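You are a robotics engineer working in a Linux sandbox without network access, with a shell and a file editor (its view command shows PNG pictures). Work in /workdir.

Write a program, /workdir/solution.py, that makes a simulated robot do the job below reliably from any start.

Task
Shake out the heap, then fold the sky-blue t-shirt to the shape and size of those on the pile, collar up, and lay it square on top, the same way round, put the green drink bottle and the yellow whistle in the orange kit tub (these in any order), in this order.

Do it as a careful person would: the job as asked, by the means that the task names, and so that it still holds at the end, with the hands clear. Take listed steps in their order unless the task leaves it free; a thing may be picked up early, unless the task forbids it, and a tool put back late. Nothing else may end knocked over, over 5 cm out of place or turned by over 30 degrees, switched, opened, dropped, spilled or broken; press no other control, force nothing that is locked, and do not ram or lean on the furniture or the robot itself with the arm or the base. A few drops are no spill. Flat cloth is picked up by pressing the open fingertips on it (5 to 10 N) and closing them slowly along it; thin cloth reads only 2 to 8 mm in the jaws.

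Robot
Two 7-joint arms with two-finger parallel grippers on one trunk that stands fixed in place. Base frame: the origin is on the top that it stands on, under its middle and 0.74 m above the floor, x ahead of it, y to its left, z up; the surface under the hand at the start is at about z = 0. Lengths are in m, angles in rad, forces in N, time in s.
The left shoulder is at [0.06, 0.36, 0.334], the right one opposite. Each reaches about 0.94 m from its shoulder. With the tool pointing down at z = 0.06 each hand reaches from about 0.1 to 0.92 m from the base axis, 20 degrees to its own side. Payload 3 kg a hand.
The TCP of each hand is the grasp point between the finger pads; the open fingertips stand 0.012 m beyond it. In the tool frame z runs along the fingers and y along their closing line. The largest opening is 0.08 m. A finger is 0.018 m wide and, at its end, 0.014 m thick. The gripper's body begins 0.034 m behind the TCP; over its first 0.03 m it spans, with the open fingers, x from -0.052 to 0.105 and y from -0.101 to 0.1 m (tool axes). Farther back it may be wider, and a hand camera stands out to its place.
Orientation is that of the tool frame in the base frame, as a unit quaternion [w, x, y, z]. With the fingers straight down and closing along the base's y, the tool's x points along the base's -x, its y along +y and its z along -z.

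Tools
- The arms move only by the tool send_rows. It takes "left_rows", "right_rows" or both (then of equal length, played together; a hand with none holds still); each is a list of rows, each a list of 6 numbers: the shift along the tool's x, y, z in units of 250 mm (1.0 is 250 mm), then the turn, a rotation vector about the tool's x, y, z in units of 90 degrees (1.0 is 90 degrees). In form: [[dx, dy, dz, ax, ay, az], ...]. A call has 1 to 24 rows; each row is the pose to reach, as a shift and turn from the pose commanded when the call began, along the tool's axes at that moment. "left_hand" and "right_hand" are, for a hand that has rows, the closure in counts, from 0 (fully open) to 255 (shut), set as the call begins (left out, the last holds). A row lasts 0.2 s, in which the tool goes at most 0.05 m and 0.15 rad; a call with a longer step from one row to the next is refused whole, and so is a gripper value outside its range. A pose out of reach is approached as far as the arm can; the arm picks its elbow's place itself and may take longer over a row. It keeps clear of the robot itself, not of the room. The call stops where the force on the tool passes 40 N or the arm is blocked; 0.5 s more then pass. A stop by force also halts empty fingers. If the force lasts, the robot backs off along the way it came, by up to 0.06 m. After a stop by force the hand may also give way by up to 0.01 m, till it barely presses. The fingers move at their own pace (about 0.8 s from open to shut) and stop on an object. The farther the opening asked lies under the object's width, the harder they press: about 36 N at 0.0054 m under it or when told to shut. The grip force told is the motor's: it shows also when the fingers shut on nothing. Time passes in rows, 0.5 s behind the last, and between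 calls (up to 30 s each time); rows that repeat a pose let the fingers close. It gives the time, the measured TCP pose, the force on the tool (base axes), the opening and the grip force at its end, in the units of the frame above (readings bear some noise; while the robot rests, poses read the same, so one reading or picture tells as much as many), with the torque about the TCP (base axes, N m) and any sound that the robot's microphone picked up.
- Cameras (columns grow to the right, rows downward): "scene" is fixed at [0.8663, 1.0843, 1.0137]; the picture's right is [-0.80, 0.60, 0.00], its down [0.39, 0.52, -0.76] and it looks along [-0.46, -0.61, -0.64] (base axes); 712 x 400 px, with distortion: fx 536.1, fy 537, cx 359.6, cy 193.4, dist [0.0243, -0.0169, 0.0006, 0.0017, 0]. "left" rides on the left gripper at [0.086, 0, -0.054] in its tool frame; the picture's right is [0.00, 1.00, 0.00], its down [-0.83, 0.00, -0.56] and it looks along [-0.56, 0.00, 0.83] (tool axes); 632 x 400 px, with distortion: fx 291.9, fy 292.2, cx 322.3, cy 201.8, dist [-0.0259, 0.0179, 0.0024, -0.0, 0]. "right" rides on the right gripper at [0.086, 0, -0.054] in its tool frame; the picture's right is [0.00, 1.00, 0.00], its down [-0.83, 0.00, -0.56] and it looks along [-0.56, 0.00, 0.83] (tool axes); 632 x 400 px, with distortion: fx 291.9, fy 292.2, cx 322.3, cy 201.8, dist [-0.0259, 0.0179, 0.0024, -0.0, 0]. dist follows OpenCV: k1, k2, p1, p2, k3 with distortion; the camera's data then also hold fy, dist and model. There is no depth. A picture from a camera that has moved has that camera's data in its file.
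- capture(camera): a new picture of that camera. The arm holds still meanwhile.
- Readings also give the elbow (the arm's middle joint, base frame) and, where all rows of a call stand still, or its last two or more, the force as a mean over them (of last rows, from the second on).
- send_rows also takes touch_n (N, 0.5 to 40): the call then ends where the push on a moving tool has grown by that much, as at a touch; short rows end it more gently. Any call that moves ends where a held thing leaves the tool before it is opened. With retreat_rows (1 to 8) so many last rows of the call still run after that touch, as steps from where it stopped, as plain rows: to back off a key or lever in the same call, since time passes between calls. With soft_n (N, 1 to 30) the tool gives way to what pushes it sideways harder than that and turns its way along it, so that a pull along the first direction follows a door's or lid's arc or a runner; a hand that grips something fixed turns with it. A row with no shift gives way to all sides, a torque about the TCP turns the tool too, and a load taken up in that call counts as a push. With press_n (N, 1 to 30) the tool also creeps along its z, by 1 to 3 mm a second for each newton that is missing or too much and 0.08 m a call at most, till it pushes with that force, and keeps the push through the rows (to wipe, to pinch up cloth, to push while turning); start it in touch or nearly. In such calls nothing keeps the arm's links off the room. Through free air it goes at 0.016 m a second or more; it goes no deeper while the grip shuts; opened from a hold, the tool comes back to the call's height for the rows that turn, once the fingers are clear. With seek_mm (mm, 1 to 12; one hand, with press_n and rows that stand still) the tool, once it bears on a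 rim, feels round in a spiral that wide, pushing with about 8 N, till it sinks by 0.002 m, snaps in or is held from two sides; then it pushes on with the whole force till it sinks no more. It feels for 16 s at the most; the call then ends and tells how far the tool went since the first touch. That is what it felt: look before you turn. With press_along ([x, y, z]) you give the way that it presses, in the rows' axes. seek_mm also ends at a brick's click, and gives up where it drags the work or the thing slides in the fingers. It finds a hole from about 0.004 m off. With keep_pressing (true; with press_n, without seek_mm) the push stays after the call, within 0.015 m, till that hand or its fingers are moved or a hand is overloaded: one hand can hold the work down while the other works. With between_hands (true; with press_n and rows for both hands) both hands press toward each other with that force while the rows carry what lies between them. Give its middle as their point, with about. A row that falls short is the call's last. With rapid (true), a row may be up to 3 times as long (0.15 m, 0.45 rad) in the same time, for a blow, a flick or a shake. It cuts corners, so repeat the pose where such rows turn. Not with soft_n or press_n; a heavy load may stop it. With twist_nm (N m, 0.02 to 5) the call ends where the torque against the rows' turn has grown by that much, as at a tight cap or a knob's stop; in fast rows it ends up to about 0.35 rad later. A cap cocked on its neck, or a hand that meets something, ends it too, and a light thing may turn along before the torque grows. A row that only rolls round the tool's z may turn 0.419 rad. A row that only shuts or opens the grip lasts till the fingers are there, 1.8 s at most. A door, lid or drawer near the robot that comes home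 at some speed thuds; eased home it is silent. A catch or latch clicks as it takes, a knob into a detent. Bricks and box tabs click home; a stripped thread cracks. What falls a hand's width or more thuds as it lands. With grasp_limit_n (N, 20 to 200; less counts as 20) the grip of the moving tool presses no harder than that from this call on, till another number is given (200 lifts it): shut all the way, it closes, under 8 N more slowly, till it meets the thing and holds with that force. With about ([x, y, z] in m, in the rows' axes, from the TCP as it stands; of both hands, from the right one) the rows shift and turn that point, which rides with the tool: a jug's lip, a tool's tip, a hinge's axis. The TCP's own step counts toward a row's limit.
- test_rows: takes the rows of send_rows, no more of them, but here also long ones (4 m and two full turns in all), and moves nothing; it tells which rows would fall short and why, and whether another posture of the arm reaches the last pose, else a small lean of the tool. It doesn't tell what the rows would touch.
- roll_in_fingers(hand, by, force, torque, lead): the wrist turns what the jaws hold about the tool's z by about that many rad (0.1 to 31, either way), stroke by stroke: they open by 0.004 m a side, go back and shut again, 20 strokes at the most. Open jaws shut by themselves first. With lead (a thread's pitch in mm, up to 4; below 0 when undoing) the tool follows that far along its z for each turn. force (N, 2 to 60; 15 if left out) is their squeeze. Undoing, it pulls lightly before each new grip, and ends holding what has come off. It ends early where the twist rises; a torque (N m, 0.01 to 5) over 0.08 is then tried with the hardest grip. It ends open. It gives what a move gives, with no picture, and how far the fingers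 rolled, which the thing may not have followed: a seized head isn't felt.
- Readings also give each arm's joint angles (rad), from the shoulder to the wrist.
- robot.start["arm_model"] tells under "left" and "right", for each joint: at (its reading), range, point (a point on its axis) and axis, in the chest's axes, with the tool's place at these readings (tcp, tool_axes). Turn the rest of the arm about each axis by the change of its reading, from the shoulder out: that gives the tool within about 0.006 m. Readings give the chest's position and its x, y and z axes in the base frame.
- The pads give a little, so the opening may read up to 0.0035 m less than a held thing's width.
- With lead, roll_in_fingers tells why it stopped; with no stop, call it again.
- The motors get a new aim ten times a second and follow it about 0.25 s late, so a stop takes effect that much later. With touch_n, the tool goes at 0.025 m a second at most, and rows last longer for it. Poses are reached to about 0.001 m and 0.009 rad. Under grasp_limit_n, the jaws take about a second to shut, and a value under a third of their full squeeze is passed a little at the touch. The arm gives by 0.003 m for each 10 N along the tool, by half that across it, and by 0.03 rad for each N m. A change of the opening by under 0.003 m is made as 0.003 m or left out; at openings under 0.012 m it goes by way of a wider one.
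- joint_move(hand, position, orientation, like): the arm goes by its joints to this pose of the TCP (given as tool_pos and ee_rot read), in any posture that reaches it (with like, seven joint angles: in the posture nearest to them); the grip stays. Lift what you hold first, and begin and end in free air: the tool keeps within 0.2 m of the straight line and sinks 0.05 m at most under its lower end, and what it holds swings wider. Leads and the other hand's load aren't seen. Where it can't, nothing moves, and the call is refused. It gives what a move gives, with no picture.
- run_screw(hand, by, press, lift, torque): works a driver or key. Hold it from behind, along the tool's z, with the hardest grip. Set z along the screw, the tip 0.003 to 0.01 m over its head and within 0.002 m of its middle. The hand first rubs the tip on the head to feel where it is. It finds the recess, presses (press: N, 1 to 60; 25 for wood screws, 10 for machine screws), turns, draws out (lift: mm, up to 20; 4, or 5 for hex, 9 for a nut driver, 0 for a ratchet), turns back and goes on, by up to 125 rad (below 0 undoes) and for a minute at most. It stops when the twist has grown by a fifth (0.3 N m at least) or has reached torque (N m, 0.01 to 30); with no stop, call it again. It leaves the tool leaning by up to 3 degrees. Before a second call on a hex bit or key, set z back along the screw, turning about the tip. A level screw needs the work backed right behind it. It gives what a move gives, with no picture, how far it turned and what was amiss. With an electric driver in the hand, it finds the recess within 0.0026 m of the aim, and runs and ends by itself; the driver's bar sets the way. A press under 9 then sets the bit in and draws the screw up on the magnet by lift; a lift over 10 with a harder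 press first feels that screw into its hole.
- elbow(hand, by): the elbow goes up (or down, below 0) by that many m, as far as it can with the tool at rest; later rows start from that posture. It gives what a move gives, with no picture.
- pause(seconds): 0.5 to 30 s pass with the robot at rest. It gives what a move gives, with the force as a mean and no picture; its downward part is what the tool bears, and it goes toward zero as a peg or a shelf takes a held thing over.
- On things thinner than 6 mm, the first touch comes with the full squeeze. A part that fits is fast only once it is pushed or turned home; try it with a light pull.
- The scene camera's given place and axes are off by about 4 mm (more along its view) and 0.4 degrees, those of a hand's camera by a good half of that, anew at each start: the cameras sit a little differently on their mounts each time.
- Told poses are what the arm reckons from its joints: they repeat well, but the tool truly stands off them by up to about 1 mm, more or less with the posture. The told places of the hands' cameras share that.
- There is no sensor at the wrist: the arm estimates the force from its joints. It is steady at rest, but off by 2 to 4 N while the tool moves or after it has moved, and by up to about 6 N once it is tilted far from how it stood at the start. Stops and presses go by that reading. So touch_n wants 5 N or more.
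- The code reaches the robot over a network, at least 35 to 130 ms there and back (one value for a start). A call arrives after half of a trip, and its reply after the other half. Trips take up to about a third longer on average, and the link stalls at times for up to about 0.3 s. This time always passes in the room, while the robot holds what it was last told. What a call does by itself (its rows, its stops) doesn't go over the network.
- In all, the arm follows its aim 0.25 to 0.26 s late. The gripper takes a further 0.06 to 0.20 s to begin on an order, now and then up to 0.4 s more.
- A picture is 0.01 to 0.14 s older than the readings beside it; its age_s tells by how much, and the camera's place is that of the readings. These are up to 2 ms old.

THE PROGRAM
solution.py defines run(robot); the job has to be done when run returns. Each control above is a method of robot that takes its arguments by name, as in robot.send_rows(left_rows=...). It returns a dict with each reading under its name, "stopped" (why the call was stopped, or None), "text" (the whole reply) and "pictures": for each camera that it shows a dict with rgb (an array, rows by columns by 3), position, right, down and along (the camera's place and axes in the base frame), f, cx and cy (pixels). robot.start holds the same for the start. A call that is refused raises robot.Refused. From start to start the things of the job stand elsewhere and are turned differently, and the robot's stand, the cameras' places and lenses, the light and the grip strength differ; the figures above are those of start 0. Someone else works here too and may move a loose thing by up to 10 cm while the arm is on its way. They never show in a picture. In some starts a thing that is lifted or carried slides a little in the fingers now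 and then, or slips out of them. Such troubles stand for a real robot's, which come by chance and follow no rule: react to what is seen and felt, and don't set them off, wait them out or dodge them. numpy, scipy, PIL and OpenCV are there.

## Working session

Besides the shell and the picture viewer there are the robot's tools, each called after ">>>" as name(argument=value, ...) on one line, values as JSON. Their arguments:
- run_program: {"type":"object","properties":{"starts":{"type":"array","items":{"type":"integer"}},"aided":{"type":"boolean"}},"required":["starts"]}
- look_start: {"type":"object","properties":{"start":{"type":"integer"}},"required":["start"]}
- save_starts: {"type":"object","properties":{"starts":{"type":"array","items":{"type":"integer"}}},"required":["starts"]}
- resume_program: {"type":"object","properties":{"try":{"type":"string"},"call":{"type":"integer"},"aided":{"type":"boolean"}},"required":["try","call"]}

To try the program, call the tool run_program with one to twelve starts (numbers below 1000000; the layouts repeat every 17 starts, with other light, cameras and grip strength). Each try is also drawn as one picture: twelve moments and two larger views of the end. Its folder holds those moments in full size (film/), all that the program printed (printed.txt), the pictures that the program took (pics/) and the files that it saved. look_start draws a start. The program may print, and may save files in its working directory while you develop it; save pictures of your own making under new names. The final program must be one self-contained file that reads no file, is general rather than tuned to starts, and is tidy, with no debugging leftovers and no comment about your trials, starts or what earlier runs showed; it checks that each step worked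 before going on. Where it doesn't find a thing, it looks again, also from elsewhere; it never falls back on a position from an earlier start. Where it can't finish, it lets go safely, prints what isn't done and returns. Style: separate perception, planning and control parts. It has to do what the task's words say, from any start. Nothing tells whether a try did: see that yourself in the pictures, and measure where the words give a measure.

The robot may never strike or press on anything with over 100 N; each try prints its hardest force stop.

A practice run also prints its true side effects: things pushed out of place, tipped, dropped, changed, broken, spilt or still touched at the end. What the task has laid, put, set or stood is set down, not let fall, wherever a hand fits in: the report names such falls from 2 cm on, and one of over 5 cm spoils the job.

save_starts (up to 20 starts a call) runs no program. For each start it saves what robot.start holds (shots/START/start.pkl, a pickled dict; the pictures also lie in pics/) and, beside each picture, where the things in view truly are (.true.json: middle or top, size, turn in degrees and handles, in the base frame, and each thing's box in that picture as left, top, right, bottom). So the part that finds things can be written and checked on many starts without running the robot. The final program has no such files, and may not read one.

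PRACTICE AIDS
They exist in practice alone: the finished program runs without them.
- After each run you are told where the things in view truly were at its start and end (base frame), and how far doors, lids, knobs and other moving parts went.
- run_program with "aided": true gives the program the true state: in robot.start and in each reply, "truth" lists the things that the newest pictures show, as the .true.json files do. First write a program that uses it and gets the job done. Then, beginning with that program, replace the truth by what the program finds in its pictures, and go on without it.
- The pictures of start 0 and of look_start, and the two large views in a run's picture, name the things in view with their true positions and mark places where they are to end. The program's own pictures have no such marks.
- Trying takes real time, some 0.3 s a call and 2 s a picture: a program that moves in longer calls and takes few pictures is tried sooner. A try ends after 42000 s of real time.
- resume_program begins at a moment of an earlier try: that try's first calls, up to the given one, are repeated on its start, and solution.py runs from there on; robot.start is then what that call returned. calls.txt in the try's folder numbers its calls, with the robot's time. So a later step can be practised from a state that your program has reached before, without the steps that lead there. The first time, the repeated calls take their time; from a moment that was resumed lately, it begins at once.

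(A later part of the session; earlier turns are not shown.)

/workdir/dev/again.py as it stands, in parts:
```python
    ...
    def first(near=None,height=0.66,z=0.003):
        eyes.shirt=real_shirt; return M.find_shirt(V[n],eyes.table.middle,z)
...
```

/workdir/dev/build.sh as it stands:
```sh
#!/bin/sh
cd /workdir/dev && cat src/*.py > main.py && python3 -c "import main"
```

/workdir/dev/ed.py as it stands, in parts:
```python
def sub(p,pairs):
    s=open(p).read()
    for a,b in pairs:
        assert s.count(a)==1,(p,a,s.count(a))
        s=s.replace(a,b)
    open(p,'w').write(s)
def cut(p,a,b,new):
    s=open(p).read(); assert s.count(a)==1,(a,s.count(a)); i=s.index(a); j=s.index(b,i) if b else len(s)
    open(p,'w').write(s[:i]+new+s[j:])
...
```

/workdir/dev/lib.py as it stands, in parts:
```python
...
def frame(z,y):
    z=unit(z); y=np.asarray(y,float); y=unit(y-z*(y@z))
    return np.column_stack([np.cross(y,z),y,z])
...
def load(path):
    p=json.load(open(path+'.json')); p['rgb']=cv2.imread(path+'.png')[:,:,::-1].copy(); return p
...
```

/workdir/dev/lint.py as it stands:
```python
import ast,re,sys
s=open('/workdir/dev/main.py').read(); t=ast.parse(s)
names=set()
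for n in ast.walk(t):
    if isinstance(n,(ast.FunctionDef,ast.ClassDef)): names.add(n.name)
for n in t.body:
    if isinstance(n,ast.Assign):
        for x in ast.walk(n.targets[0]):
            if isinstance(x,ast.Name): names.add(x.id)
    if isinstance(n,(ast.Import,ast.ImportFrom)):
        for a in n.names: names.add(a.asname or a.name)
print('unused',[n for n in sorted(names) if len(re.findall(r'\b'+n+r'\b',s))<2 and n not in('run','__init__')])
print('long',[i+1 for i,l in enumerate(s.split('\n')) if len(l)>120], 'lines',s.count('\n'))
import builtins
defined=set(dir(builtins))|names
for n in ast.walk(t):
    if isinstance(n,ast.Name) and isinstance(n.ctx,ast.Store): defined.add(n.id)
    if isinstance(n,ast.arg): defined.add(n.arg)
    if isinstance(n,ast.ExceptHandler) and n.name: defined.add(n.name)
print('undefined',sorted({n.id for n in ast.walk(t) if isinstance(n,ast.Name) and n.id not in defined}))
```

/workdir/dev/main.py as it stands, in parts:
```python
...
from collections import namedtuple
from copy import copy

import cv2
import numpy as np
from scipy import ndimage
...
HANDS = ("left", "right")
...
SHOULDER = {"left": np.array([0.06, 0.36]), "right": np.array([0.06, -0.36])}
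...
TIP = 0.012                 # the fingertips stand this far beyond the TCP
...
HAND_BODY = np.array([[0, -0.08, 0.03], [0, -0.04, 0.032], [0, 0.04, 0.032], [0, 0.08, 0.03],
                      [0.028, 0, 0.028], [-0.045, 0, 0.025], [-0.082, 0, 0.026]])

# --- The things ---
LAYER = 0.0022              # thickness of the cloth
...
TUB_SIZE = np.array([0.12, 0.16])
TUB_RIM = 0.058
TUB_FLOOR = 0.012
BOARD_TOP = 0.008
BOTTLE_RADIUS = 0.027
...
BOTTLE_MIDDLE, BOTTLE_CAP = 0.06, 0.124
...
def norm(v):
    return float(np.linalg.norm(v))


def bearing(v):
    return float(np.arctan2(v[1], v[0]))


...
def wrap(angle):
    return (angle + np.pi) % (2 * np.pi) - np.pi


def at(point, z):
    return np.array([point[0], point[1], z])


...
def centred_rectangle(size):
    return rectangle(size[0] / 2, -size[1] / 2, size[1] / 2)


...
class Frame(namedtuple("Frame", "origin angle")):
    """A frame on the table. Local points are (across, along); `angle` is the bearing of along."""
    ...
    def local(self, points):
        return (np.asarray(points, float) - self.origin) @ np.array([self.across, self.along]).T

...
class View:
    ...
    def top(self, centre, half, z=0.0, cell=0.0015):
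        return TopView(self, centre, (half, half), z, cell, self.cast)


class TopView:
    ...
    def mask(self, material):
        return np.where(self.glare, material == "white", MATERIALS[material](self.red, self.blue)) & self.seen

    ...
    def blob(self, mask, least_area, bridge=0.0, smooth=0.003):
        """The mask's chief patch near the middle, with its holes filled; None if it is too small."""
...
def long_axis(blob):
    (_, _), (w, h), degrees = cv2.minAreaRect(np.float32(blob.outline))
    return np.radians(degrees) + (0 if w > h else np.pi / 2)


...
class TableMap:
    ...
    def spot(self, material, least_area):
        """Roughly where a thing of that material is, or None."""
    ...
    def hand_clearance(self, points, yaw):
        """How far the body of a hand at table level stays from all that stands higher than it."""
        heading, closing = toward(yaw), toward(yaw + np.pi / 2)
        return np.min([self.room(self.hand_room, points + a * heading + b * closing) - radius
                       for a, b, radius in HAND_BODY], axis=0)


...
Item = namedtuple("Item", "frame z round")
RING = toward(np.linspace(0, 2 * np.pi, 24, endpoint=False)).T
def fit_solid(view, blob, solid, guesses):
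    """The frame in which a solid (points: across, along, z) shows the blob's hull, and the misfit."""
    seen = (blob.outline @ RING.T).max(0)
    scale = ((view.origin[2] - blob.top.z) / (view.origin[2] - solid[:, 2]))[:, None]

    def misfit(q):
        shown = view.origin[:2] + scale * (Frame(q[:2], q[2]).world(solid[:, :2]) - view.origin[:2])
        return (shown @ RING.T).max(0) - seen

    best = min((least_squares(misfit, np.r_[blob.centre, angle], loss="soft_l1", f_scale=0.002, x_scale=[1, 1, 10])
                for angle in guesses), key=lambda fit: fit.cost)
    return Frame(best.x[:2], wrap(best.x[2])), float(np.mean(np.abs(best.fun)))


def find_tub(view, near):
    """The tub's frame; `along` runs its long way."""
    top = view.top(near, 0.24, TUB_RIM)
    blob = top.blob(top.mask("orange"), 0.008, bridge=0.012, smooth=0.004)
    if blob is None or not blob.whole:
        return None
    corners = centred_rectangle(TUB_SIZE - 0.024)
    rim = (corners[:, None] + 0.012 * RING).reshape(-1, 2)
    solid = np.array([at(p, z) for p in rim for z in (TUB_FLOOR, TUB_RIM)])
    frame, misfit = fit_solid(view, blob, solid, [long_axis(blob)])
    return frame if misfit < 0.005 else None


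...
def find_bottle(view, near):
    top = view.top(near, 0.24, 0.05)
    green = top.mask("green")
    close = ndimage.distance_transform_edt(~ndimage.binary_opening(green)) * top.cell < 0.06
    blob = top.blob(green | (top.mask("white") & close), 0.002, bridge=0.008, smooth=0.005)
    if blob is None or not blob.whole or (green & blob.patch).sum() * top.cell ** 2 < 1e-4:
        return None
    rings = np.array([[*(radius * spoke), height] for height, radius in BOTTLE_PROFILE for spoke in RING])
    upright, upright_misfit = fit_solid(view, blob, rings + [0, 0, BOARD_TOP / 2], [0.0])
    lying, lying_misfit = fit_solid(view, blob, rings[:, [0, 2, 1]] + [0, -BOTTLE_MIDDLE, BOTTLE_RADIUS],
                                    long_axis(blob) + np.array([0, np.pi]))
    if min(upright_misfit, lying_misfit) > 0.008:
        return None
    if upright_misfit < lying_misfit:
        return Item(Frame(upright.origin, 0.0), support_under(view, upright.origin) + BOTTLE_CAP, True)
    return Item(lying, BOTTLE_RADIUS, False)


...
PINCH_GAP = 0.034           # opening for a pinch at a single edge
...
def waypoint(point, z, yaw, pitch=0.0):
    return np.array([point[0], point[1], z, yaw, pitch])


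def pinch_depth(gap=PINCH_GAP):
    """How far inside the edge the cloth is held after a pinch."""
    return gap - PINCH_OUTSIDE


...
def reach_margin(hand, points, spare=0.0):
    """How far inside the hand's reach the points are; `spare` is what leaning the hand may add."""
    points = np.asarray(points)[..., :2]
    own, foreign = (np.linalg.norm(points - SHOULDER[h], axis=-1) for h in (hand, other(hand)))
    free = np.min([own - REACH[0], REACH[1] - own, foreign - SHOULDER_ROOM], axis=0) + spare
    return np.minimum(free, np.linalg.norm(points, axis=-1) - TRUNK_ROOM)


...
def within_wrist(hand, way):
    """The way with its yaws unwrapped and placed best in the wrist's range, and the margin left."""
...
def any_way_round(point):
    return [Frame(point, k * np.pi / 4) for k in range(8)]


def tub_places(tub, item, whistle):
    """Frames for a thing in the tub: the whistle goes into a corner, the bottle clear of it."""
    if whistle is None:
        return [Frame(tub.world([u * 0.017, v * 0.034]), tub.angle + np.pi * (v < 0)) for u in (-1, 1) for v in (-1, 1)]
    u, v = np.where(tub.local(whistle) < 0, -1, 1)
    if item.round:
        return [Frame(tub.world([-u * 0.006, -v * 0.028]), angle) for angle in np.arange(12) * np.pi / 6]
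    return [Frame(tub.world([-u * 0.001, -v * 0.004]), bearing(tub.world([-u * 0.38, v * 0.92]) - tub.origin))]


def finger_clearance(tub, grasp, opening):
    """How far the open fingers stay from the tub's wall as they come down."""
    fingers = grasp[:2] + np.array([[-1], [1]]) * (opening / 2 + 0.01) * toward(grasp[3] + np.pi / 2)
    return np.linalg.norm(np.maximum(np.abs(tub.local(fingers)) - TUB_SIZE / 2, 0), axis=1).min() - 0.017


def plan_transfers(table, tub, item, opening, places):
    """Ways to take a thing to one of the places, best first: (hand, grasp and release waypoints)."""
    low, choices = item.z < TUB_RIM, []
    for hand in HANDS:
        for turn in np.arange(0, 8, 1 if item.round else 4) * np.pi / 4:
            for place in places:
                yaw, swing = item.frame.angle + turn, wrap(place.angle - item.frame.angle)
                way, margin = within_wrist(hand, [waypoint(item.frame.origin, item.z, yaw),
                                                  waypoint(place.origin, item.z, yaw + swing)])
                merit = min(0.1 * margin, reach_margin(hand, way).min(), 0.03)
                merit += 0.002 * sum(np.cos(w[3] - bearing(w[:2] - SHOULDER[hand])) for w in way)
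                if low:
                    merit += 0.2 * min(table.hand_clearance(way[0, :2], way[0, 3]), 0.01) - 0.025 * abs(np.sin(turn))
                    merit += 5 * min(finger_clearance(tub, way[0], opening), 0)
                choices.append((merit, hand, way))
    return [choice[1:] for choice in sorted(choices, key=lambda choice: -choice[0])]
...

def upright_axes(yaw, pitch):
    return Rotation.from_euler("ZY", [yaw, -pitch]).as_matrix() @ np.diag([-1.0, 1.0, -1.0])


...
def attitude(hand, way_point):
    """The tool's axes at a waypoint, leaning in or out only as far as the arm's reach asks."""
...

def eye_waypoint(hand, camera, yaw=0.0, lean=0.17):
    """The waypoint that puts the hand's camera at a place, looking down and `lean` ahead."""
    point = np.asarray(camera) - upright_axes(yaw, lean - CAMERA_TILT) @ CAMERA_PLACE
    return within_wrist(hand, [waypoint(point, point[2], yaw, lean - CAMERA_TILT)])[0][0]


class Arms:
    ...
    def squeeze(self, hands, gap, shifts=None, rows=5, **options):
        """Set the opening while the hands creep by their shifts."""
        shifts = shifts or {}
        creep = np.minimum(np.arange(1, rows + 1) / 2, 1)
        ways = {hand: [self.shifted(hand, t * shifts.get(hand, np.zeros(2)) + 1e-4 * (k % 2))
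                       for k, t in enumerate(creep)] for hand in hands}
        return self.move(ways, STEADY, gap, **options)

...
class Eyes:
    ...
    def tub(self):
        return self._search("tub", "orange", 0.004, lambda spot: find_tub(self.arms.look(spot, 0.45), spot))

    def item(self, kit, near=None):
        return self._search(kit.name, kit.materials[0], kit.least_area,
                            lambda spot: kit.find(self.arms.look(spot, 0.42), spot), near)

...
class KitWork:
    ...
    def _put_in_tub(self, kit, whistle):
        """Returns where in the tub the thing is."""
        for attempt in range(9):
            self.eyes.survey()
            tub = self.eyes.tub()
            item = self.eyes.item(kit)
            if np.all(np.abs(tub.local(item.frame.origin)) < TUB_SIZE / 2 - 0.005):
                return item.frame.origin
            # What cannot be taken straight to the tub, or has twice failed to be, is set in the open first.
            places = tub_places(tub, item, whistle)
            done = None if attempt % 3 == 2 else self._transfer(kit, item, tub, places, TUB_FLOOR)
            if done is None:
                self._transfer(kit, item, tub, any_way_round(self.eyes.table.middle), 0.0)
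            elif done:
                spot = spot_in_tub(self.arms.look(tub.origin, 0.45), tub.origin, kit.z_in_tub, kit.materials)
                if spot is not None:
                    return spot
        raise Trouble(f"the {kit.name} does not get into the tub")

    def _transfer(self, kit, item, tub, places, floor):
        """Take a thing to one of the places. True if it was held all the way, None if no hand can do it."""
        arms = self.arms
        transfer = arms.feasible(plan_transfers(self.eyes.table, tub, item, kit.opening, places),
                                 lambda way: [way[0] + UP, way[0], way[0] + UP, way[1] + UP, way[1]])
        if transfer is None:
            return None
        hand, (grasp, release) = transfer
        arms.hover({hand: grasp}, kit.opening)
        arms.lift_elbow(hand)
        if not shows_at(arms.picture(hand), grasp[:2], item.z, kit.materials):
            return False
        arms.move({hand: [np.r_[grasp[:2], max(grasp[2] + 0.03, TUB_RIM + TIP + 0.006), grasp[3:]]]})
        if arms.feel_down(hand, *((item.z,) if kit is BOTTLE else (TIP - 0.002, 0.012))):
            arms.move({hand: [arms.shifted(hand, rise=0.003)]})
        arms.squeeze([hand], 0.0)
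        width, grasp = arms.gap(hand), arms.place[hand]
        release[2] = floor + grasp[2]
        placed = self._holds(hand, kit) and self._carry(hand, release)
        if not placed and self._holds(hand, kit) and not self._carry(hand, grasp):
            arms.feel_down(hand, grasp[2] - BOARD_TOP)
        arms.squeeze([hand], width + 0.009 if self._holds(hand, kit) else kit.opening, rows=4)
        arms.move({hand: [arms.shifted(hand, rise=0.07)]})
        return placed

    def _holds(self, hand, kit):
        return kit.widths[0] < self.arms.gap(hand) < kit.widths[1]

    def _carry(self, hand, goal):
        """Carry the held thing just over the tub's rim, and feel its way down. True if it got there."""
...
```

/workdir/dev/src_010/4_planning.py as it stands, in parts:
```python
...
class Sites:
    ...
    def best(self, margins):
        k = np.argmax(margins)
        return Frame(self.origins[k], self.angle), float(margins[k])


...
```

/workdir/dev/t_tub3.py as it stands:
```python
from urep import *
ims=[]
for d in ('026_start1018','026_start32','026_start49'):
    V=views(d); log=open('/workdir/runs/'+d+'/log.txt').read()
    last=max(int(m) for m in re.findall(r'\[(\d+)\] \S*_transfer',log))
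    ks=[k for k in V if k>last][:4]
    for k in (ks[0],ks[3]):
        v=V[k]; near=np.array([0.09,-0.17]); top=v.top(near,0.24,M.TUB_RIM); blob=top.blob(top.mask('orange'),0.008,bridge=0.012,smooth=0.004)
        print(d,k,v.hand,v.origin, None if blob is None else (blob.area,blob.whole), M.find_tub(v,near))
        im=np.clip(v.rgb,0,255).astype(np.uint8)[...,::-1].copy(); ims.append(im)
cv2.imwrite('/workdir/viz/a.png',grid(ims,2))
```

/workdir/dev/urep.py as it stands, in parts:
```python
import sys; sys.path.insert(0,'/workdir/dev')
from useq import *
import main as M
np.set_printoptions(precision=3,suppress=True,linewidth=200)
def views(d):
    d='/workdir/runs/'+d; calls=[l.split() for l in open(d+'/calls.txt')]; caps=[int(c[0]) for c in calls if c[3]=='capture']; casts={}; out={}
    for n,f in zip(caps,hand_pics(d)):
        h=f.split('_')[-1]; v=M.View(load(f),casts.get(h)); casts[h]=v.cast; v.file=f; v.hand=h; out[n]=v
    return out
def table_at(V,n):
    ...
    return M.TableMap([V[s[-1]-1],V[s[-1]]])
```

```bash
cd /workdir/dev; cat ed.py; cp -r src src_026; python3 - <<'EOF'
from ed import *
s=open(C).read()
a=s.index('def upright_axes'); b=s.index('def eye_waypoint')
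block=s[a:b]
open(C,'w').write(s[:a]+s[b:])
sub(P,[('def pinch_depth(gap=PINCH_GAP):',block+'def pinch_depth(gap=PINCH_GAP):')])
sub(H,[("""                      [0.028, 0, 0.028], [-0.045, 0, 0.025], [-0.082, 0, 0.026]])
""","""                      [0.028, 0, 0.028], [-0.045, 0, 0.025], [-0.082, 0, 0.026]])
BODY_BEHIND = 0.034         # the body begins this far behind the TCP
""")])
cut(P,'def plan_transfers(','@@END@@' if False else None,'') if False else None
s=open(P).read(); a=s.index('def plan_transfers(')
s=s[:a]+'''def fingers_short(axes, point, tub, opening):
    """How far over a board the upper fingertip stays when a hand with these axes is lowered till it touches."""
    body = np.array([[-a, b, -BODY_BEHIND] + radius * at(spoke, 0) for a, b, radius in HAND_BODY for spoke in RING[::3]])
    body, tips = body @ axes.T, np.array([[0, -opening / 2, TIP], [0, opening / 2, TIP]]) @ axes[2]
    over_tub = (np.abs(tub.local(point + body[:, :2])) < TUB_SIZE / 2).all(1)
    return max((over_tub * (TUB_RIM - BOARD_TOP) - body[:, 2]).max(), -tips.min()) + tips.max()


def plan_transfers(table, tub, item, opening, places, choosy=False):
    """Ways to take a thing to one of the places, best first: (hand, grasp and release waypoints).

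    If choosy, only those on which the fingers get well down at both ends.
    """
    @cache
    def axes_at(hand, x, y, z, yaw, pitch):
        return attitude(hand, np.array([x, y, z, yaw, pitch]))

    choices = []
    for hand, turn, place in product(HANDS, np.arange(0, 16, 1 if item.round else 8) * np.pi / 8, places):
        yaw, swing = item.frame.angle + turn, wrap(place.angle - item.frame.angle)
        way, margin = within_wrist(hand, [waypoint(item.frame.origin, item.z, yaw),
                                          waypoint(place.origin, item.z, yaw + swing)])
        grasp, release = (axes_at(hand, *np.round(w, 3)) for w in way)
        merit = min(0.1 * margin, reach_margin(hand, way).min(), 0.03)
        merit += 0.002 * sum(np.cos(w[3] - bearing(w[:2] - SHOULDER[hand])) for w in way)
        if item.z > TUB_RIM:
            # A tall thing is taken with the hand pitched as it has to be at the goal, so that it stays upright.
            way[:, 4] = np.arctan2(-release[2, 0], -release[2, 2])
            merit -= 0.3 * abs(release[2, 1] - grasp[2, 1])
        else:
            short = [fingers_short(axes, w[:2], tub, opening) for axes, w in zip((grasp, release), way)]
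            if choosy and max(short) > item.z - 0.004:
                continue
            merit += 0.2 * min(table.hand_clearance(way[0, :2], way[0, 3]), 0.01) - 0.04 * np.sin(turn) ** 2
            merit += 5 * min(finger_clearance(tub, way[0], opening), 0) - 4 * short[0] - 2 * short[1]
        choices.append((merit, hand, way))
    return [choice[1:] for choice in sorted(choices, key=lambda choice: -choice[0])]
'''
open(P,'w').write(s)
sub(H,[("from copy import copy\n","from copy import copy\nfrom functools import cache\nfrom itertools import product\n")])
sub(P,[("for angle in np.arange(12) * np.pi / 6]","for angle in np.arange(8) * np.pi / 4]")])
sub(K,[("shows the blob's hull, and the misfit.","shows the blob's hull, and the misfits all round."),
 ("float(np.mean(np.abs(best.fun)))","np.abs(best.fun)"),
 ("""    frame, misfit = fit_solid(view, blob, solid, [long_axis(blob)])
    return frame if misfit < 0.005 else None""","""    frame, misfits = fit_solid(view, blob, solid, [long_axis(blob)])
    # What stands in the tub may hide a corner of it.
    return frame if np.median(misfits) < 0.004 else None"""),
 ("upright, upright_misfit = ","upright, upright_misfits = "),
 ("""lying, lying_misfit = fit_solid(view, blob, rings[:, [0, 2, 1]] + [0, -BOTTLE_MIDDLE, BOTTLE_RADIUS],
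                                    long_axis""","""lying, lying_misfits = fit_solid(view, blob, rings[:, [0, 2, 1]] + [0, -BOTTLE_MIDDLE, BOTTLE_RADIUS],
                                     long_axis"""),
 ("min(upright_misfit, lying_misfit)","min(upright_misfits.mean(), lying_misfits.mean())"),
 ("if upright_misfit < lying_misfit:","if upright_misfits.mean() < lying_misfits.mean():")])
sub(J,[("""            # What cannot be taken straight to the tub, or has twice failed to be, is set in the open first.
            places = tub_places(tub, item, whistle)
            done = None if attempt % 3 == 2 else self._transfer(kit, item, tub, places, TUB_FLOOR)
            if done is None:
                self._transfer(kit, item, tub, any_way_round(self.eyes.table.middle), 0.0)
""","""            # What cannot well be taken straight to the tub, or has twice failed to be, is set in the open first.
            middle, done = self.eyes.table.middle, None
            in_the_open = norm(item.frame.origin - middle) < 0.05
            if in_the_open or attempt % 3 < 2:
                done = self._transfer(kit, item, tub, tub_places(tub, item, whistle), TUB_FLOOR, not in_the_open)
            if done is None:
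                self._transfer(kit, item, tub, any_way_round(middle), 0.0)
"""),
 ("def _transfer(self, kit, item, tub, places, floor):","def _transfer(self, kit, item, tub, places, floor, choosy=False):"),
 ("kit.opening, places),\n","kit.opening, places, choosy),\n"),
 ("rise=0.003)]})\n        arms.squeeze([hand], 0.0)","rise=0.002)]})\n        arms.squeeze([hand], 0.0)"),
 ("and not self._carry(hand, grasp):","and not self._carry(hand, grasp) and self._holds(hand, kit):")])
EOF
sh build.sh; python3 lint.py; python3 --version
cat > t_kitplan.py <<'EOF'
from urep import *
import time
for s in (1018,49,34,1012,1013,1014,1022):
    d='026_start%d'%s; log=open('/workdir/runs/'+d+'/log.txt').read(); V=views(d); n=0; seen=set(); wh=None
    for l in log.split('\n'):
        m=re.match(r'\[(\d+)\]',l)
        if m: n=int(m[1]); pack='pack' in l or 'put_in' in l
        m=re.search(r'>> tub Frame\(origin=array\(\[(.*?),(.*?)\]\), angle=(?:np.float64\()?([-\d.]+)',l)
        if m: tub=M.Frame(np.array([float(m[1]),float(m[2])]),float(m[3]))
        m=re.search(r'>> item.*array\(\[(.*?),(.*?)\]\), angle=(?:np.float64\()?([-\d.]+).*z=([\d.]+), round=(\w)',l)
        if m and pack:
            it=M.Item(M.Frame(np.array([float(m[1]),float(m[2])]),float(m[3])),float(m[4]),m[5]=='T'); kit=M.WHISTLE if it.z==0.016 else M.BOTTLE
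            T=table_at(V,n); t0=time.time()
            ch=M.plan_transfers(T,tub,it,kit.opening,M.tub_places(tub,it,None if kit is M.WHISTLE else wh),True); tag='direct'
            if not ch: ch=M.plan_transfers(T,tub,it,kit.opening,M.any_way_round(T.middle)); tag='relay '
            h,w=ch[0]
            if kit is M.WHISTLE and tag=='direct': wh=w[1,:2]
            if wh is None: wh=tub.origin+[0,.03]
            A=[M.attitude(h,x) for x in w]
            print(s,it.z,tag,h[0],w[0,[0,1,3,4]],w[1,[0,1,3]],'turn %.1f'%M.wrap(w[0,3]-it.frame.angle),' '.join('p%.2f r%.2f s%.3f'%(-a[2,0],a[2,1],M.fingers_short(a,x[:2],tub,kit.opening)) for a,x in zip(A,w)),'%.1fs'%(time.time()-t0))
EOF
python3 t_kitplan.py; python3 t_tub3.py | cut -c1-200
```

```text
def sub(p,pairs):
    s=open(p).read()
    for a,b in pairs:
        assert s.count(a)==1,(p,a,s.count(a))
        s=s.replace(a,b)
    open(p,'w').write(s)
def cut(p,a,b,new):
    s=open(p).read(); assert s.count(a)==1,(a,s.count(a)); i=s.index(a); j=s.index(b,i) if b else len(s)
    open(p,'w').write(s[:i]+new+s[j:])
H,E,MAP,K,P,C,J=['/workdir/dev/src/'+n for n in ('0_head.py','1_perception.py','2_map.py','3_kit.py','4_planning.py','5_control.py','6_job.py')]
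unused []
long [1244] lines 2035
undefined []
Python 3.13.15
026_start1018 133 right [ 0.271 -0.167  0.449] (0.0160785, True) Frame(origin=array([ 0.093, -0.168]), angle=np.float64(1.6367971142183881))
026_start1018 138 right [ 0.27  -0.152  0.449] (0.0160515, True) Frame(origin=array([ 0.093, -0.167]), angle=np.float64(1.6229292740070056))
026_start32 68 right [ 0.272 -0.165  0.449] (0.01554075, True) Frame(origin=array([ 0.093, -0.167]), angle=np.float64(1.6159872607821395))
026_start32 73 right [ 0.271 -0.147  0.448] (0.01562625, True) None
026_start49 165 right [ 0.273 -0.187  0.448] (0.015021, True) Frame(origin=array([ 0.118, -0.186]), angle=np.float64(1.317469004937772))
026_start49 170 right [ 0.272 -0.168  0.448] (0.014944500000000001, True) Frame(origin=array([ 0.118, -0.186]), angle=np.float64(1.3162628959753588))
```

```bash
cd /workdir/dev; grep -n ">> tub\|>> item" ../runs/026_start1018/log.txt | head -5; grep -n "^\[2[0-9]\]" ../runs/026_start1018/log.txt | cut -c1-100; cat > t_tub4.py <<'EOF'
from urep import *
for d in ('026_start1018','026_start32','026_start49','026_start1012','026_start34'):
    V=views(d); log=open('/workdir/runs/'+d+'/log.txt').read()
    ks=[int(m) for m in re.findall(r'\[(\d+)\] capture \w+ \S*tub/look',log)]
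    out=[]
    for k in ks[:1]+ks[-3:]:
        v=V[k]; near=table_at(V,k).spot('orange',0.004); top=v.top(near,0.24,M.TUB_RIM); blob=top.blob(top.mask('orange'),0.008,bridge=0.012,smooth=0.004)
        rim=(M.centred_rectangle(M.TUB_SIZE-0.024)[:,None]+0.012*M.RING).reshape(-1,2); solid=np.array([M.at(p,z) for p in rim for z in (M.TUB_FLOOR,M.TUB_RIM)])
        f,m=M.fit_solid(v,blob,solid,[M.long_axis(blob)]); out.append('%s %.2f %s'%(f.origin,f.angle,np.round(1000*np.percentile(m,[25,50,75,100]),1)))
    print(d,*out,sep='\n   ')
EOF
python3 t_tub4.py
```

```text
7:  >> tub Frame(origin=array([ 0.091, -0.169]), angle=np.float64(1.6466191337814333))
10:  >> item Item(frame=Frame(origin=array([ 0.202, -0.11 ]), angle=0.0), z=0.132, round=True)
33:  >> tub Frame(origin=array([ 0.091, -0.17 ]), angle=np.float64(1.6518100866242404))
36:  >> item Item(frame=Frame(origin=array([ 0.225, -0.238]), angle=-2.1524611106333356), z=0.016, round=True)
58:  >> tub Frame(origin=array([ 0.092, -0.17 ]), angle=np.float64(1.6472543916690752))
26:[20] capture left park_bottle/survey/picture
27:[21] capture right park_bottle/survey/picture
28:[22] _put_in_tub/survey/travel t=27.2 real=125 L=[0.386 0.359 0.534] F=[0 1 0] g=0.08 q=-0.1 -0.4
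29:[23] capture left pack/_put_in_tub/survey/picture
30:[24] capture right pack/_put_in_tub/survey/picture
31:[25] look/travel t=29.0 real=132 L=[0.36  0.429 0.5  ] F=[ 1  0 -1] g=0.08 q=-0.2 -0.8 -0.0 R=[ 0
32:[26] capture right tub/look/picture
34:[27] look/travel t=30.5 real=138 R=[ 0.311 -0.243  0.327] F=[2 0 1] g=0.08 q=0.3 -0.5 0.0
35:[28] capture right item/look/picture
37:[29] g/feasible/travel t=32.0 real=144 R=[ 0.359 -0.43   0.5  ] F=[-1 -1  0] g=0.08 q=0.1 -0.8 -0
026_start1018
   [ 0.091 -0.169] 1.65 [1.9 2.2 2.7 4.1]
   [ 0.093 -0.166] 1.63 [ 2.4  3.5  5.2 32.9]
   [ 0.094 -0.167] 1.63 [ 2.5  3.9  6.5 27.5]
   [ 0.093 -0.167] 1.64 [ 2.2  3.3  4.5 37.5]
026_start32
   [ 0.093 -0.167] 1.65 [2.6 3.2 3.9 4.6]
   [ 0.093 -0.167] 1.62 [ 2.6  4.   6.1 32.1]
   [ 0.096 -0.166] 1.69 [ 2.8  5.5  7.2 29.6]
   [ 0.093 -0.167] 1.61 [ 2.5  4.1  5.6 36.5]
026_start49
   [ 0.092 -0.168] 1.62 [2.5 3.2 4.3 6.1]
   [ 0.118 -0.186] 1.32 [ 2.2  3.   5.  33.1]
   [ 0.119 -0.185] 1.31 [ 2.   3.6  6.4 30.9]
   [ 0.119 -0.187] 1.32 [2.4 3.3 4.4 9.4]
026_start1012
   [0.563 0.361] 1.57 [3.4 4.1 4.6 5.4]
   [0.566 0.361] 1.57 [3.4 4.2 4.6 5.1]
   [0.566 0.361] 1.57 [3.6 4.4 4.9 5.6]
   [0.565 0.361] 1.57 [3.6 4.6 5.1 5.8]
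026_start34
   [ 0.141 -0.111] 1.57 [3.3 3.9 4.1 5.6]
   [ 0.14  -0.112] 1.57 [3.4 3.9 4.5 5.9]
   [ 0.14  -0.113] 1.57 [3.3 4.  4.2 6.1]
   [ 0.14  -0.113] 1.57 [3.2 3.9 4.5 5.9]
```

```bash
cd /workdir/dev; sed -i 's/np.median(misfits) < 0.004/np.median(misfits) < 0.007/' src/3_kit.py; sh build.sh; grep -h -A12 '"orange kit tub"' ../shots/0/*left*.true.json ../shots/0/pics/*scene*.true.json 2>/dev/null | tr -d ' \n' | cut -c1-300; echo; sed -i "s/pack='pack' in l or 'put_in' in l/pack=pack or 'pack' in l/; s/n=0; seen=set()/n=0; pack=False; seen=set()/" t_kitplan.py; python3 t_kitplan.py; awk 'length>120' main.py
```

```text
1018 0.016 direct l [ 0.225 -0.238 -0.974  0.   ] [ 0.071 -0.137 -3.453] turn 1.2 p0.16 r-0.05 s0.003 p-0.00 r0.00 s0.004 0.2s
1018 0.016 direct l [ 0.222 -0.269 -4.231  0.   ] [ 0.072 -0.137 -1.887] turn 2.7 p-0.38 r0.09 s0.004 p-0.00 r0.00 s0.004 0.2s
1018 0.016 direct l [ 0.222 -0.276 -4.487  0.   ] [ 0.072 -0.136 -2.28 ] turn 2.4 p-0.43 r-0.01 s0.000 p-0.00 r0.00 s0.004 0.2s
1018 0.016 direct l [0.421 0.05  0.747 0.   ] [ 0.106 -0.135 -1.496] turn -3.1 p-0.00 r0.00 s0.000 p-0.00 r0.00 s0.004 0.1s
1018 0.124 direct l [ 0.378 -0.516 -1.571 -0.015] [ 0.089 -0.196 -3.142] turn -1.6 p0.73 r0.27 s0.060 p-0.03 r0.27 s0.044 0.2s
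49 0.016 direct l [ 0.225 -0.237 -0.974  0.   ] [ 0.073 -0.136 -3.474] turn 1.2 p0.16 r-0.05 s0.002 p-0.00 r0.00 s0.004 0.2s
49 0.016 direct l [ 0.226 -0.276 -1.331  0.   ] [ 0.073 -0.135 -2.691] turn 2.0 p0.42 r0.01 s0.003 p-0.00 r0.00 s0.004 0.3s
49 0.016 direct l [ 0.212 -0.287 -4.144  0.   ] [ 0.108 -0.151 -5.76 ] turn -0.8 p-0.50 r0.18 s0.008 p-0.01 r-0.03 s0.006 0.3s
49 0.016 direct l [ 0.213 -0.306 -4.093  0.   ] [ 0.143 -0.158 -5.749] turn -0.8 p-0.59 r0.24 s0.011 p-0.01 r-0.02 s0.005 0.4s
49 0.124 direct l [ 0.353 -0.508 -1.571  0.233] [ 0.105 -0.213 -2.356] turn -1.6 p0.87 r0.25 s0.084 p0.31 r0.10 s0.044 0.2s
34 0.016 direct l [ 0.259 -0.187 -1.466  0.   ] [ 0.157 -0.077 -4.32 ] turn 0.4 p-0.00 r0.00 s0.004 p-0.00 r0.00 s0.004 0.2s
34 0.124 direct r [ 0.658 -0.457 -0.393 -0.359] [ 0.134 -0.139  1.178] turn -0.4 p-0.35 r0.00 s0.000 p-0.36 r-0.00 s0.027 0.1s
34 0.124 direct r [ 0.656 -0.459 -0.393 -0.369] [ 0.134 -0.14   1.178] turn -0.4 p-0.36 r0.00 s0.000 p-0.36 r0.00 s0.027 0.1s
34 0.027 direct l [ 0.344 -0.204 -1.179  0.   ] [ 0.139 -0.117 -1.179] turn -3.1 p-0.00 r0.00 s0.000 p-0.00 r0.00 s0.004 0.0s
34 0.027 direct l [ 0.343 -0.105 -1.003  0.   ] [ 0.139 -0.116 -1.179] turn -3.1 p-0.00 r0.00 s0.000 p-0.00 r0.00 s0.004 0.0s
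34 0.027 direct l [ 0.531 -0.    -1.09   0.   ] [ 0.139 -0.117 -1.179] turn -3.1 p-0.00 r0.00 s0.000 p-0.00 r0.00 s0.004 0.0s
1012 0.016 direct l [0.427 0.459 0.115 0.   ] [ 0.581  0.393 -1.571] turn -3.1 p-0.00 r0.00 s0.000 p-0.00 r0.00 s0.004 0.2s
1012 0.027 direct l [ 0.213  0.698 -2.344  0.   ] [ 0.565  0.357 -1.179] turn -3.1 p-0.00 r0.00 s0.000 p-0.00 r0.00 s0.004 0.0s
1012 0.027 direct l [ 0.355  0.585 -1.896  0.   ] [ 0.565  0.357 -1.179] turn -3.1 p-0.00 r0.00 s0.000 p-0.00 r0.00 s0.004 0.0s
1013 0.016 direct l [ 0.438  0.356 -0.336  0.   ] [ 0.515  0.286 -1.6  ] turn 3.1 p-0.00 r0.00 s0.004 p-0.00 r0.00 s0.004 0.1s
1013 0.124 direct l [ 0.608  0.558  0.393 -0.   ] [ 0.536  0.223 -0.393] turn 0.4 p-0.00 r0.00 s0.000 p-0.00 r0.00 s0.004 0.1s
1014 0.016 direct l [ 0.404  0.451 -1.027  0.   ] [0.498 0.4   1.568] turn 0.0 p-0.00 r0.00 s0.000 p-0.00 r0.00 s0.004 0.2s
1014 0.124 direct l [ 0.215  0.659  0.785 -0.   ] [ 0.519  0.34  -0.   ] turn 0.8 p-0.00 r0.00 s0.000 p-0.00 r0.00 s0.004 0.1s
1022 0.016 direct l [0.414 0.3   0.494 0.   ] [ 0.563  0.221 -1.494] turn 0.0 p-0.00 r0.00 s0.000 p-0.00 r0.00 s0.004 0.1s
1022 0.124 direct l [ 0.261  0.61   0.785 -0.   ] [ 0.576  0.283 -0.   ] turn 0.8 p-0.00 r0.00 s0.000 p-0.00 r0.00 s0.004 0.1s
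    body = np.array([[-a, b, -BODY_BEHIND] + radius * at(spoke, 0) for a, b, radius in HAND_BODY for spoke in RING[::3]])
```

```bash
cd /workdir/dev; python3 - <<'EOF'
from ed import *
cut(P,'def fingers_short(',None,'''def fingers_short(axes, point, tub, opening):
    """How far over a board the upper fingertip stays when a hand with these axes is lowered till it touches."""
    outline = (HAND_BODY[:, None, :2] * [-1, 1] + HAND_BODY[:, None, 2:] * RING).reshape(-1, 2)
    body = outline @ axes[:, :2].T - BODY_BEHIND * axes[:, 2]
    tips = np.array([[0, -opening / 2, TIP], [0, opening / 2, TIP]]) @ axes[2]
    over_tub = (np.abs(tub.local(point + body[:, :2])) < TUB_SIZE / 2).all(1)
    return max((over_tub * (TUB_RIM - BOARD_TOP) - body[:, 2]).max(), -tips.min()) + tips.max()


def plan_transfers(table, tub, item, opening, places, choosy=False):
    """Ways to take a thing to one of the places, best first: (hand, grasp and release waypoints).

    If choosy, only those on which the fingers get well down at both ends.
    """
    known, choices = {}, []

    def attitudes(hand, way):
        for key in ((hand, *np.round(w, 3)) for w in way):
            if key not in known:
                known[key] = attitude(hand, np.array(key[1:]))
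            yield known[key]

    for hand, turn, place in product(HANDS, np.arange(0, 16, 1 if item.round else 8) * np.pi / 8, places):
        yaw, swing = item.frame.angle + turn, wrap(place.angle - item.frame.angle)
        way, margin = within_wrist(hand, [waypoint(item.frame.origin, item.z, yaw),
                                          waypoint(place.origin, item.z, yaw + swing)])
        merit = min(0.1 * margin, reach_margin(hand, way).min(), 0.03)
        merit += 0.002 * sum(np.cos(w[3] - bearing(w[:2] - SHOULDER[hand])) for w in way)
        if item.z > TUB_RIM:
            # A tall thing stays upright if the hand has at both ends the pitch that either of them asks.
            way[:, 4] = max((np.arctan2(-axes[2, 0], -axes[2, 2]) for axes in attitudes(hand, way)), key=abs)
            grasp, release = attitudes(hand, way)
            merit -= 0.3 * norm(release[2] - grasp[2]) + 0.3 * max(abs(way[0, 4]) - 0.6, 0)
        else:
            short = [fingers_short(axes, w[:2], tub, opening) for axes, w in zip(attitudes(hand, way), way)]
            if choosy and max(short) > item.z - 0.004:
                continue
            merit += 0.2 * min(table.hand_clearance(way[0, :2], way[0, 3]), 0.01) - 0.1 * np.sin(turn) ** 4
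            merit += 5 * min(finger_clearance(tub, way[0], opening), 0) - 4 * short[0] - 2 * short[1]
        choices.append((merit, hand, way))
    return [choice[1:] for choice in sorted(choices, key=lambda choice: -choice[0])]
''')
sub(H,[("from functools import cache\n","")])
EOF
sh build.sh; python3 lint.py; python3 t_kitplan.py | grep -v "^10[12][234]"
```

```text
unused []
long [] lines 2038
undefined []
1018 0.016 direct l [ 0.225 -0.238 -2.938  0.   ] [ 0.071 -0.137 -5.417] turn -0.8 p-0.01 r0.17 s0.008 p-0.00 r0.00 s0.004 0.2s
1018 0.016 direct l [ 0.222 -0.269 -4.231  0.   ] [ 0.072 -0.137 -1.887] turn 2.7 p-0.38 r0.09 s0.004 p-0.00 r0.00 s0.004 0.3s
1018 0.016 direct l [ 0.222 -0.276 -4.487  0.   ] [ 0.072 -0.136 -2.28 ] turn 2.4 p-0.43 r-0.01 s0.000 p-0.00 r0.00 s0.004 0.2s
1018 0.016 direct l [0.421 0.05  0.747 0.   ] [ 0.106 -0.135 -1.496] turn -3.1 p-0.00 r0.00 s0.000 p-0.00 r0.00 s0.004 0.2s
1018 0.124 direct r [ 0.378 -0.516 -0.393 -0.589] [ 0.089 -0.196  1.178] turn -0.4 p-0.56 r0.00 s0.000 p-0.63 r-0.02 s0.050 0.4s
49 0.016 direct l [ 0.225 -0.237 -2.938  0.   ] [ 0.073 -0.136 -5.438] turn -0.8 p-0.01 r0.17 s0.008 p-0.00 r0.00 s0.004 0.2s
49 0.016 direct l [ 0.226 -0.276 -4.08   0.   ] [ 0.107 -0.133 -5.44 ] turn -0.8 p-0.39 r0.15 s0.007 p-0.00 r0.00 s0.004 0.1s
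49 0.016 relay  r [ 0.212 -0.287  0.175  0.   ] [0.43  0.06  1.178] turn -2.7 p-0.51 r-0.14 s0.007 p-0.00 r0.00 s0.000 0.3s
49 0.016 direct l [ 0.213 -0.306 -4.093  0.   ] [ 0.143 -0.158 -5.749] turn -0.8 p-0.59 r0.24 s0.011 p-0.01 r-0.02 s0.006 0.2s
49 0.124 direct r [ 0.353 -0.508 -0.393 -0.598] [ 0.105 -0.213  1.178] turn -0.4 p-0.56 r-0.00 s0.000 p-0.66 r-0.01 s0.053 0.3s
34 0.016 direct l [ 0.259 -0.187 -1.466  0.   ] [ 0.157 -0.077 -4.32 ] turn 0.4 p-0.00 r0.00 s0.004 p-0.00 r0.00 s0.004 0.1s
34 0.124 direct r [ 0.658 -0.457 -0.393 -0.359] [ 0.134 -0.139  1.178] turn -0.4 p-0.35 r0.00 s0.000 p-0.36 r-0.00 s0.027 0.3s
34 0.124 direct r [ 0.656 -0.459 -0.393 -0.369] [ 0.134 -0.14   1.178] turn -0.4 p-0.36 r0.00 s0.000 p-0.36 r0.00 s0.027 0.2s
34 0.027 direct l [ 0.344 -0.204 -1.179  0.   ] [ 0.139 -0.117 -1.179] turn -3.1 p-0.00 r0.00 s0.000 p-0.00 r0.00 s0.004 0.0s
34 0.027 direct l [ 0.343 -0.105 -1.003  0.   ] [ 0.139 -0.116 -1.179] turn -3.1 p-0.00 r0.00 s0.000 p-0.00 r0.00 s0.004 0.0s
34 0.027 direct l [ 0.531 -0.    -1.09   0.   ] [ 0.139 -0.117 -1.179] turn -3.1 p-0.00 r0.00 s0.000 p-0.00 r0.00 s0.004 0.0s
```

```bash
cd /workdir/dev; python3 - <<'EOF'
import pickle,numpy as np
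np.set_printoptions(precision=3,suppress=True,linewidth=200)
for s,ks in ((1001,(57,60,74,77)),(15,(36,39)),(32,(36,39))):
    c=pickle.load(open('/workdir/runs/026_start%d/calls.pkl'%s,'rb'))
    for k in ks: print(s,k,c[k][0],np.array(c[k][2]['left_tool_pos']),np.array(c[k][2]['left_joint angles']),[l[:150] for l in c[k][2]['text'].split('\n') if l and not l.startswith(('left_','right_','chest','t:','left joints','right joints','taken'))])
print([j['range'] for j in c[0][2]['arm_model']['left']['joints']] if 'joints' in c[0][2]['arm_model']['left'] else c[0][2]['arm_model']['left'].keys())
EOF
```

```text
1001 57 send_rows [ 0.217 -0.24   0.133] [ 1.33   0.431 -0.014  2.098  0.03   0.429  1.489] []
1001 60 send_rows [ 0.216 -0.24   0.027] [ 1.319  0.672 -0.002  2.044  0.04   0.239  1.478] ["stopped in row 23 (left hand): the force on the tool changed by as much as was asked; the commanded pose now lies on the row's line, as far along as t"]
1001 74 send_rows [ 0.234 -0.235  0.13 ] [ 1.216  0.457  0.072  2.025 -0.066  0.574  1.791] []
1001 77 send_rows [ 0.234 -0.235  0.024] [ 1.236  0.689  0.047  1.974 -0.086  0.393  1.806] ["stopped in row 24 (left hand): the force on the tool changed by as much as was asked; the commanded pose now lies on the row's line, as far along as t"]
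15 36 send_rows [ 0.222 -0.236  0.128] [ 1.237  0.44   0.066  2.089 -0.049  0.456  1.529] []
15 39 send_rows [ 0.22  -0.236  0.026] [ 1.258  0.672  0.042  2.037 -0.066  0.278  1.543] ["stopped in row 23 (left hand): the force on the tool changed by as much as was asked; the commanded pose now lies on the row's line, as far along as t"]
32 36 send_rows [ 0.225 -0.236  0.13 ] [ 1.286  0.438  0.014  2.079 -0.01   0.478  1.515] []
32 39 send_rows [ 0.225 -0.236  0.026] [ 1.29   0.674  0.01   2.025 -0.014  0.297  1.517] ["stopped in row 23 (left hand): the force on the tool changed by as much as was asked; the commanded pose now lies on the row's line, as far along as t"]
dict_keys(['at', 'range', 'point', 'axis', 'slides', 'tcp', 'tool_axes'])
```

```bash
cd /workdir; cp runs/026_start49/solution.py solution.py
```

```text
(no output)
```

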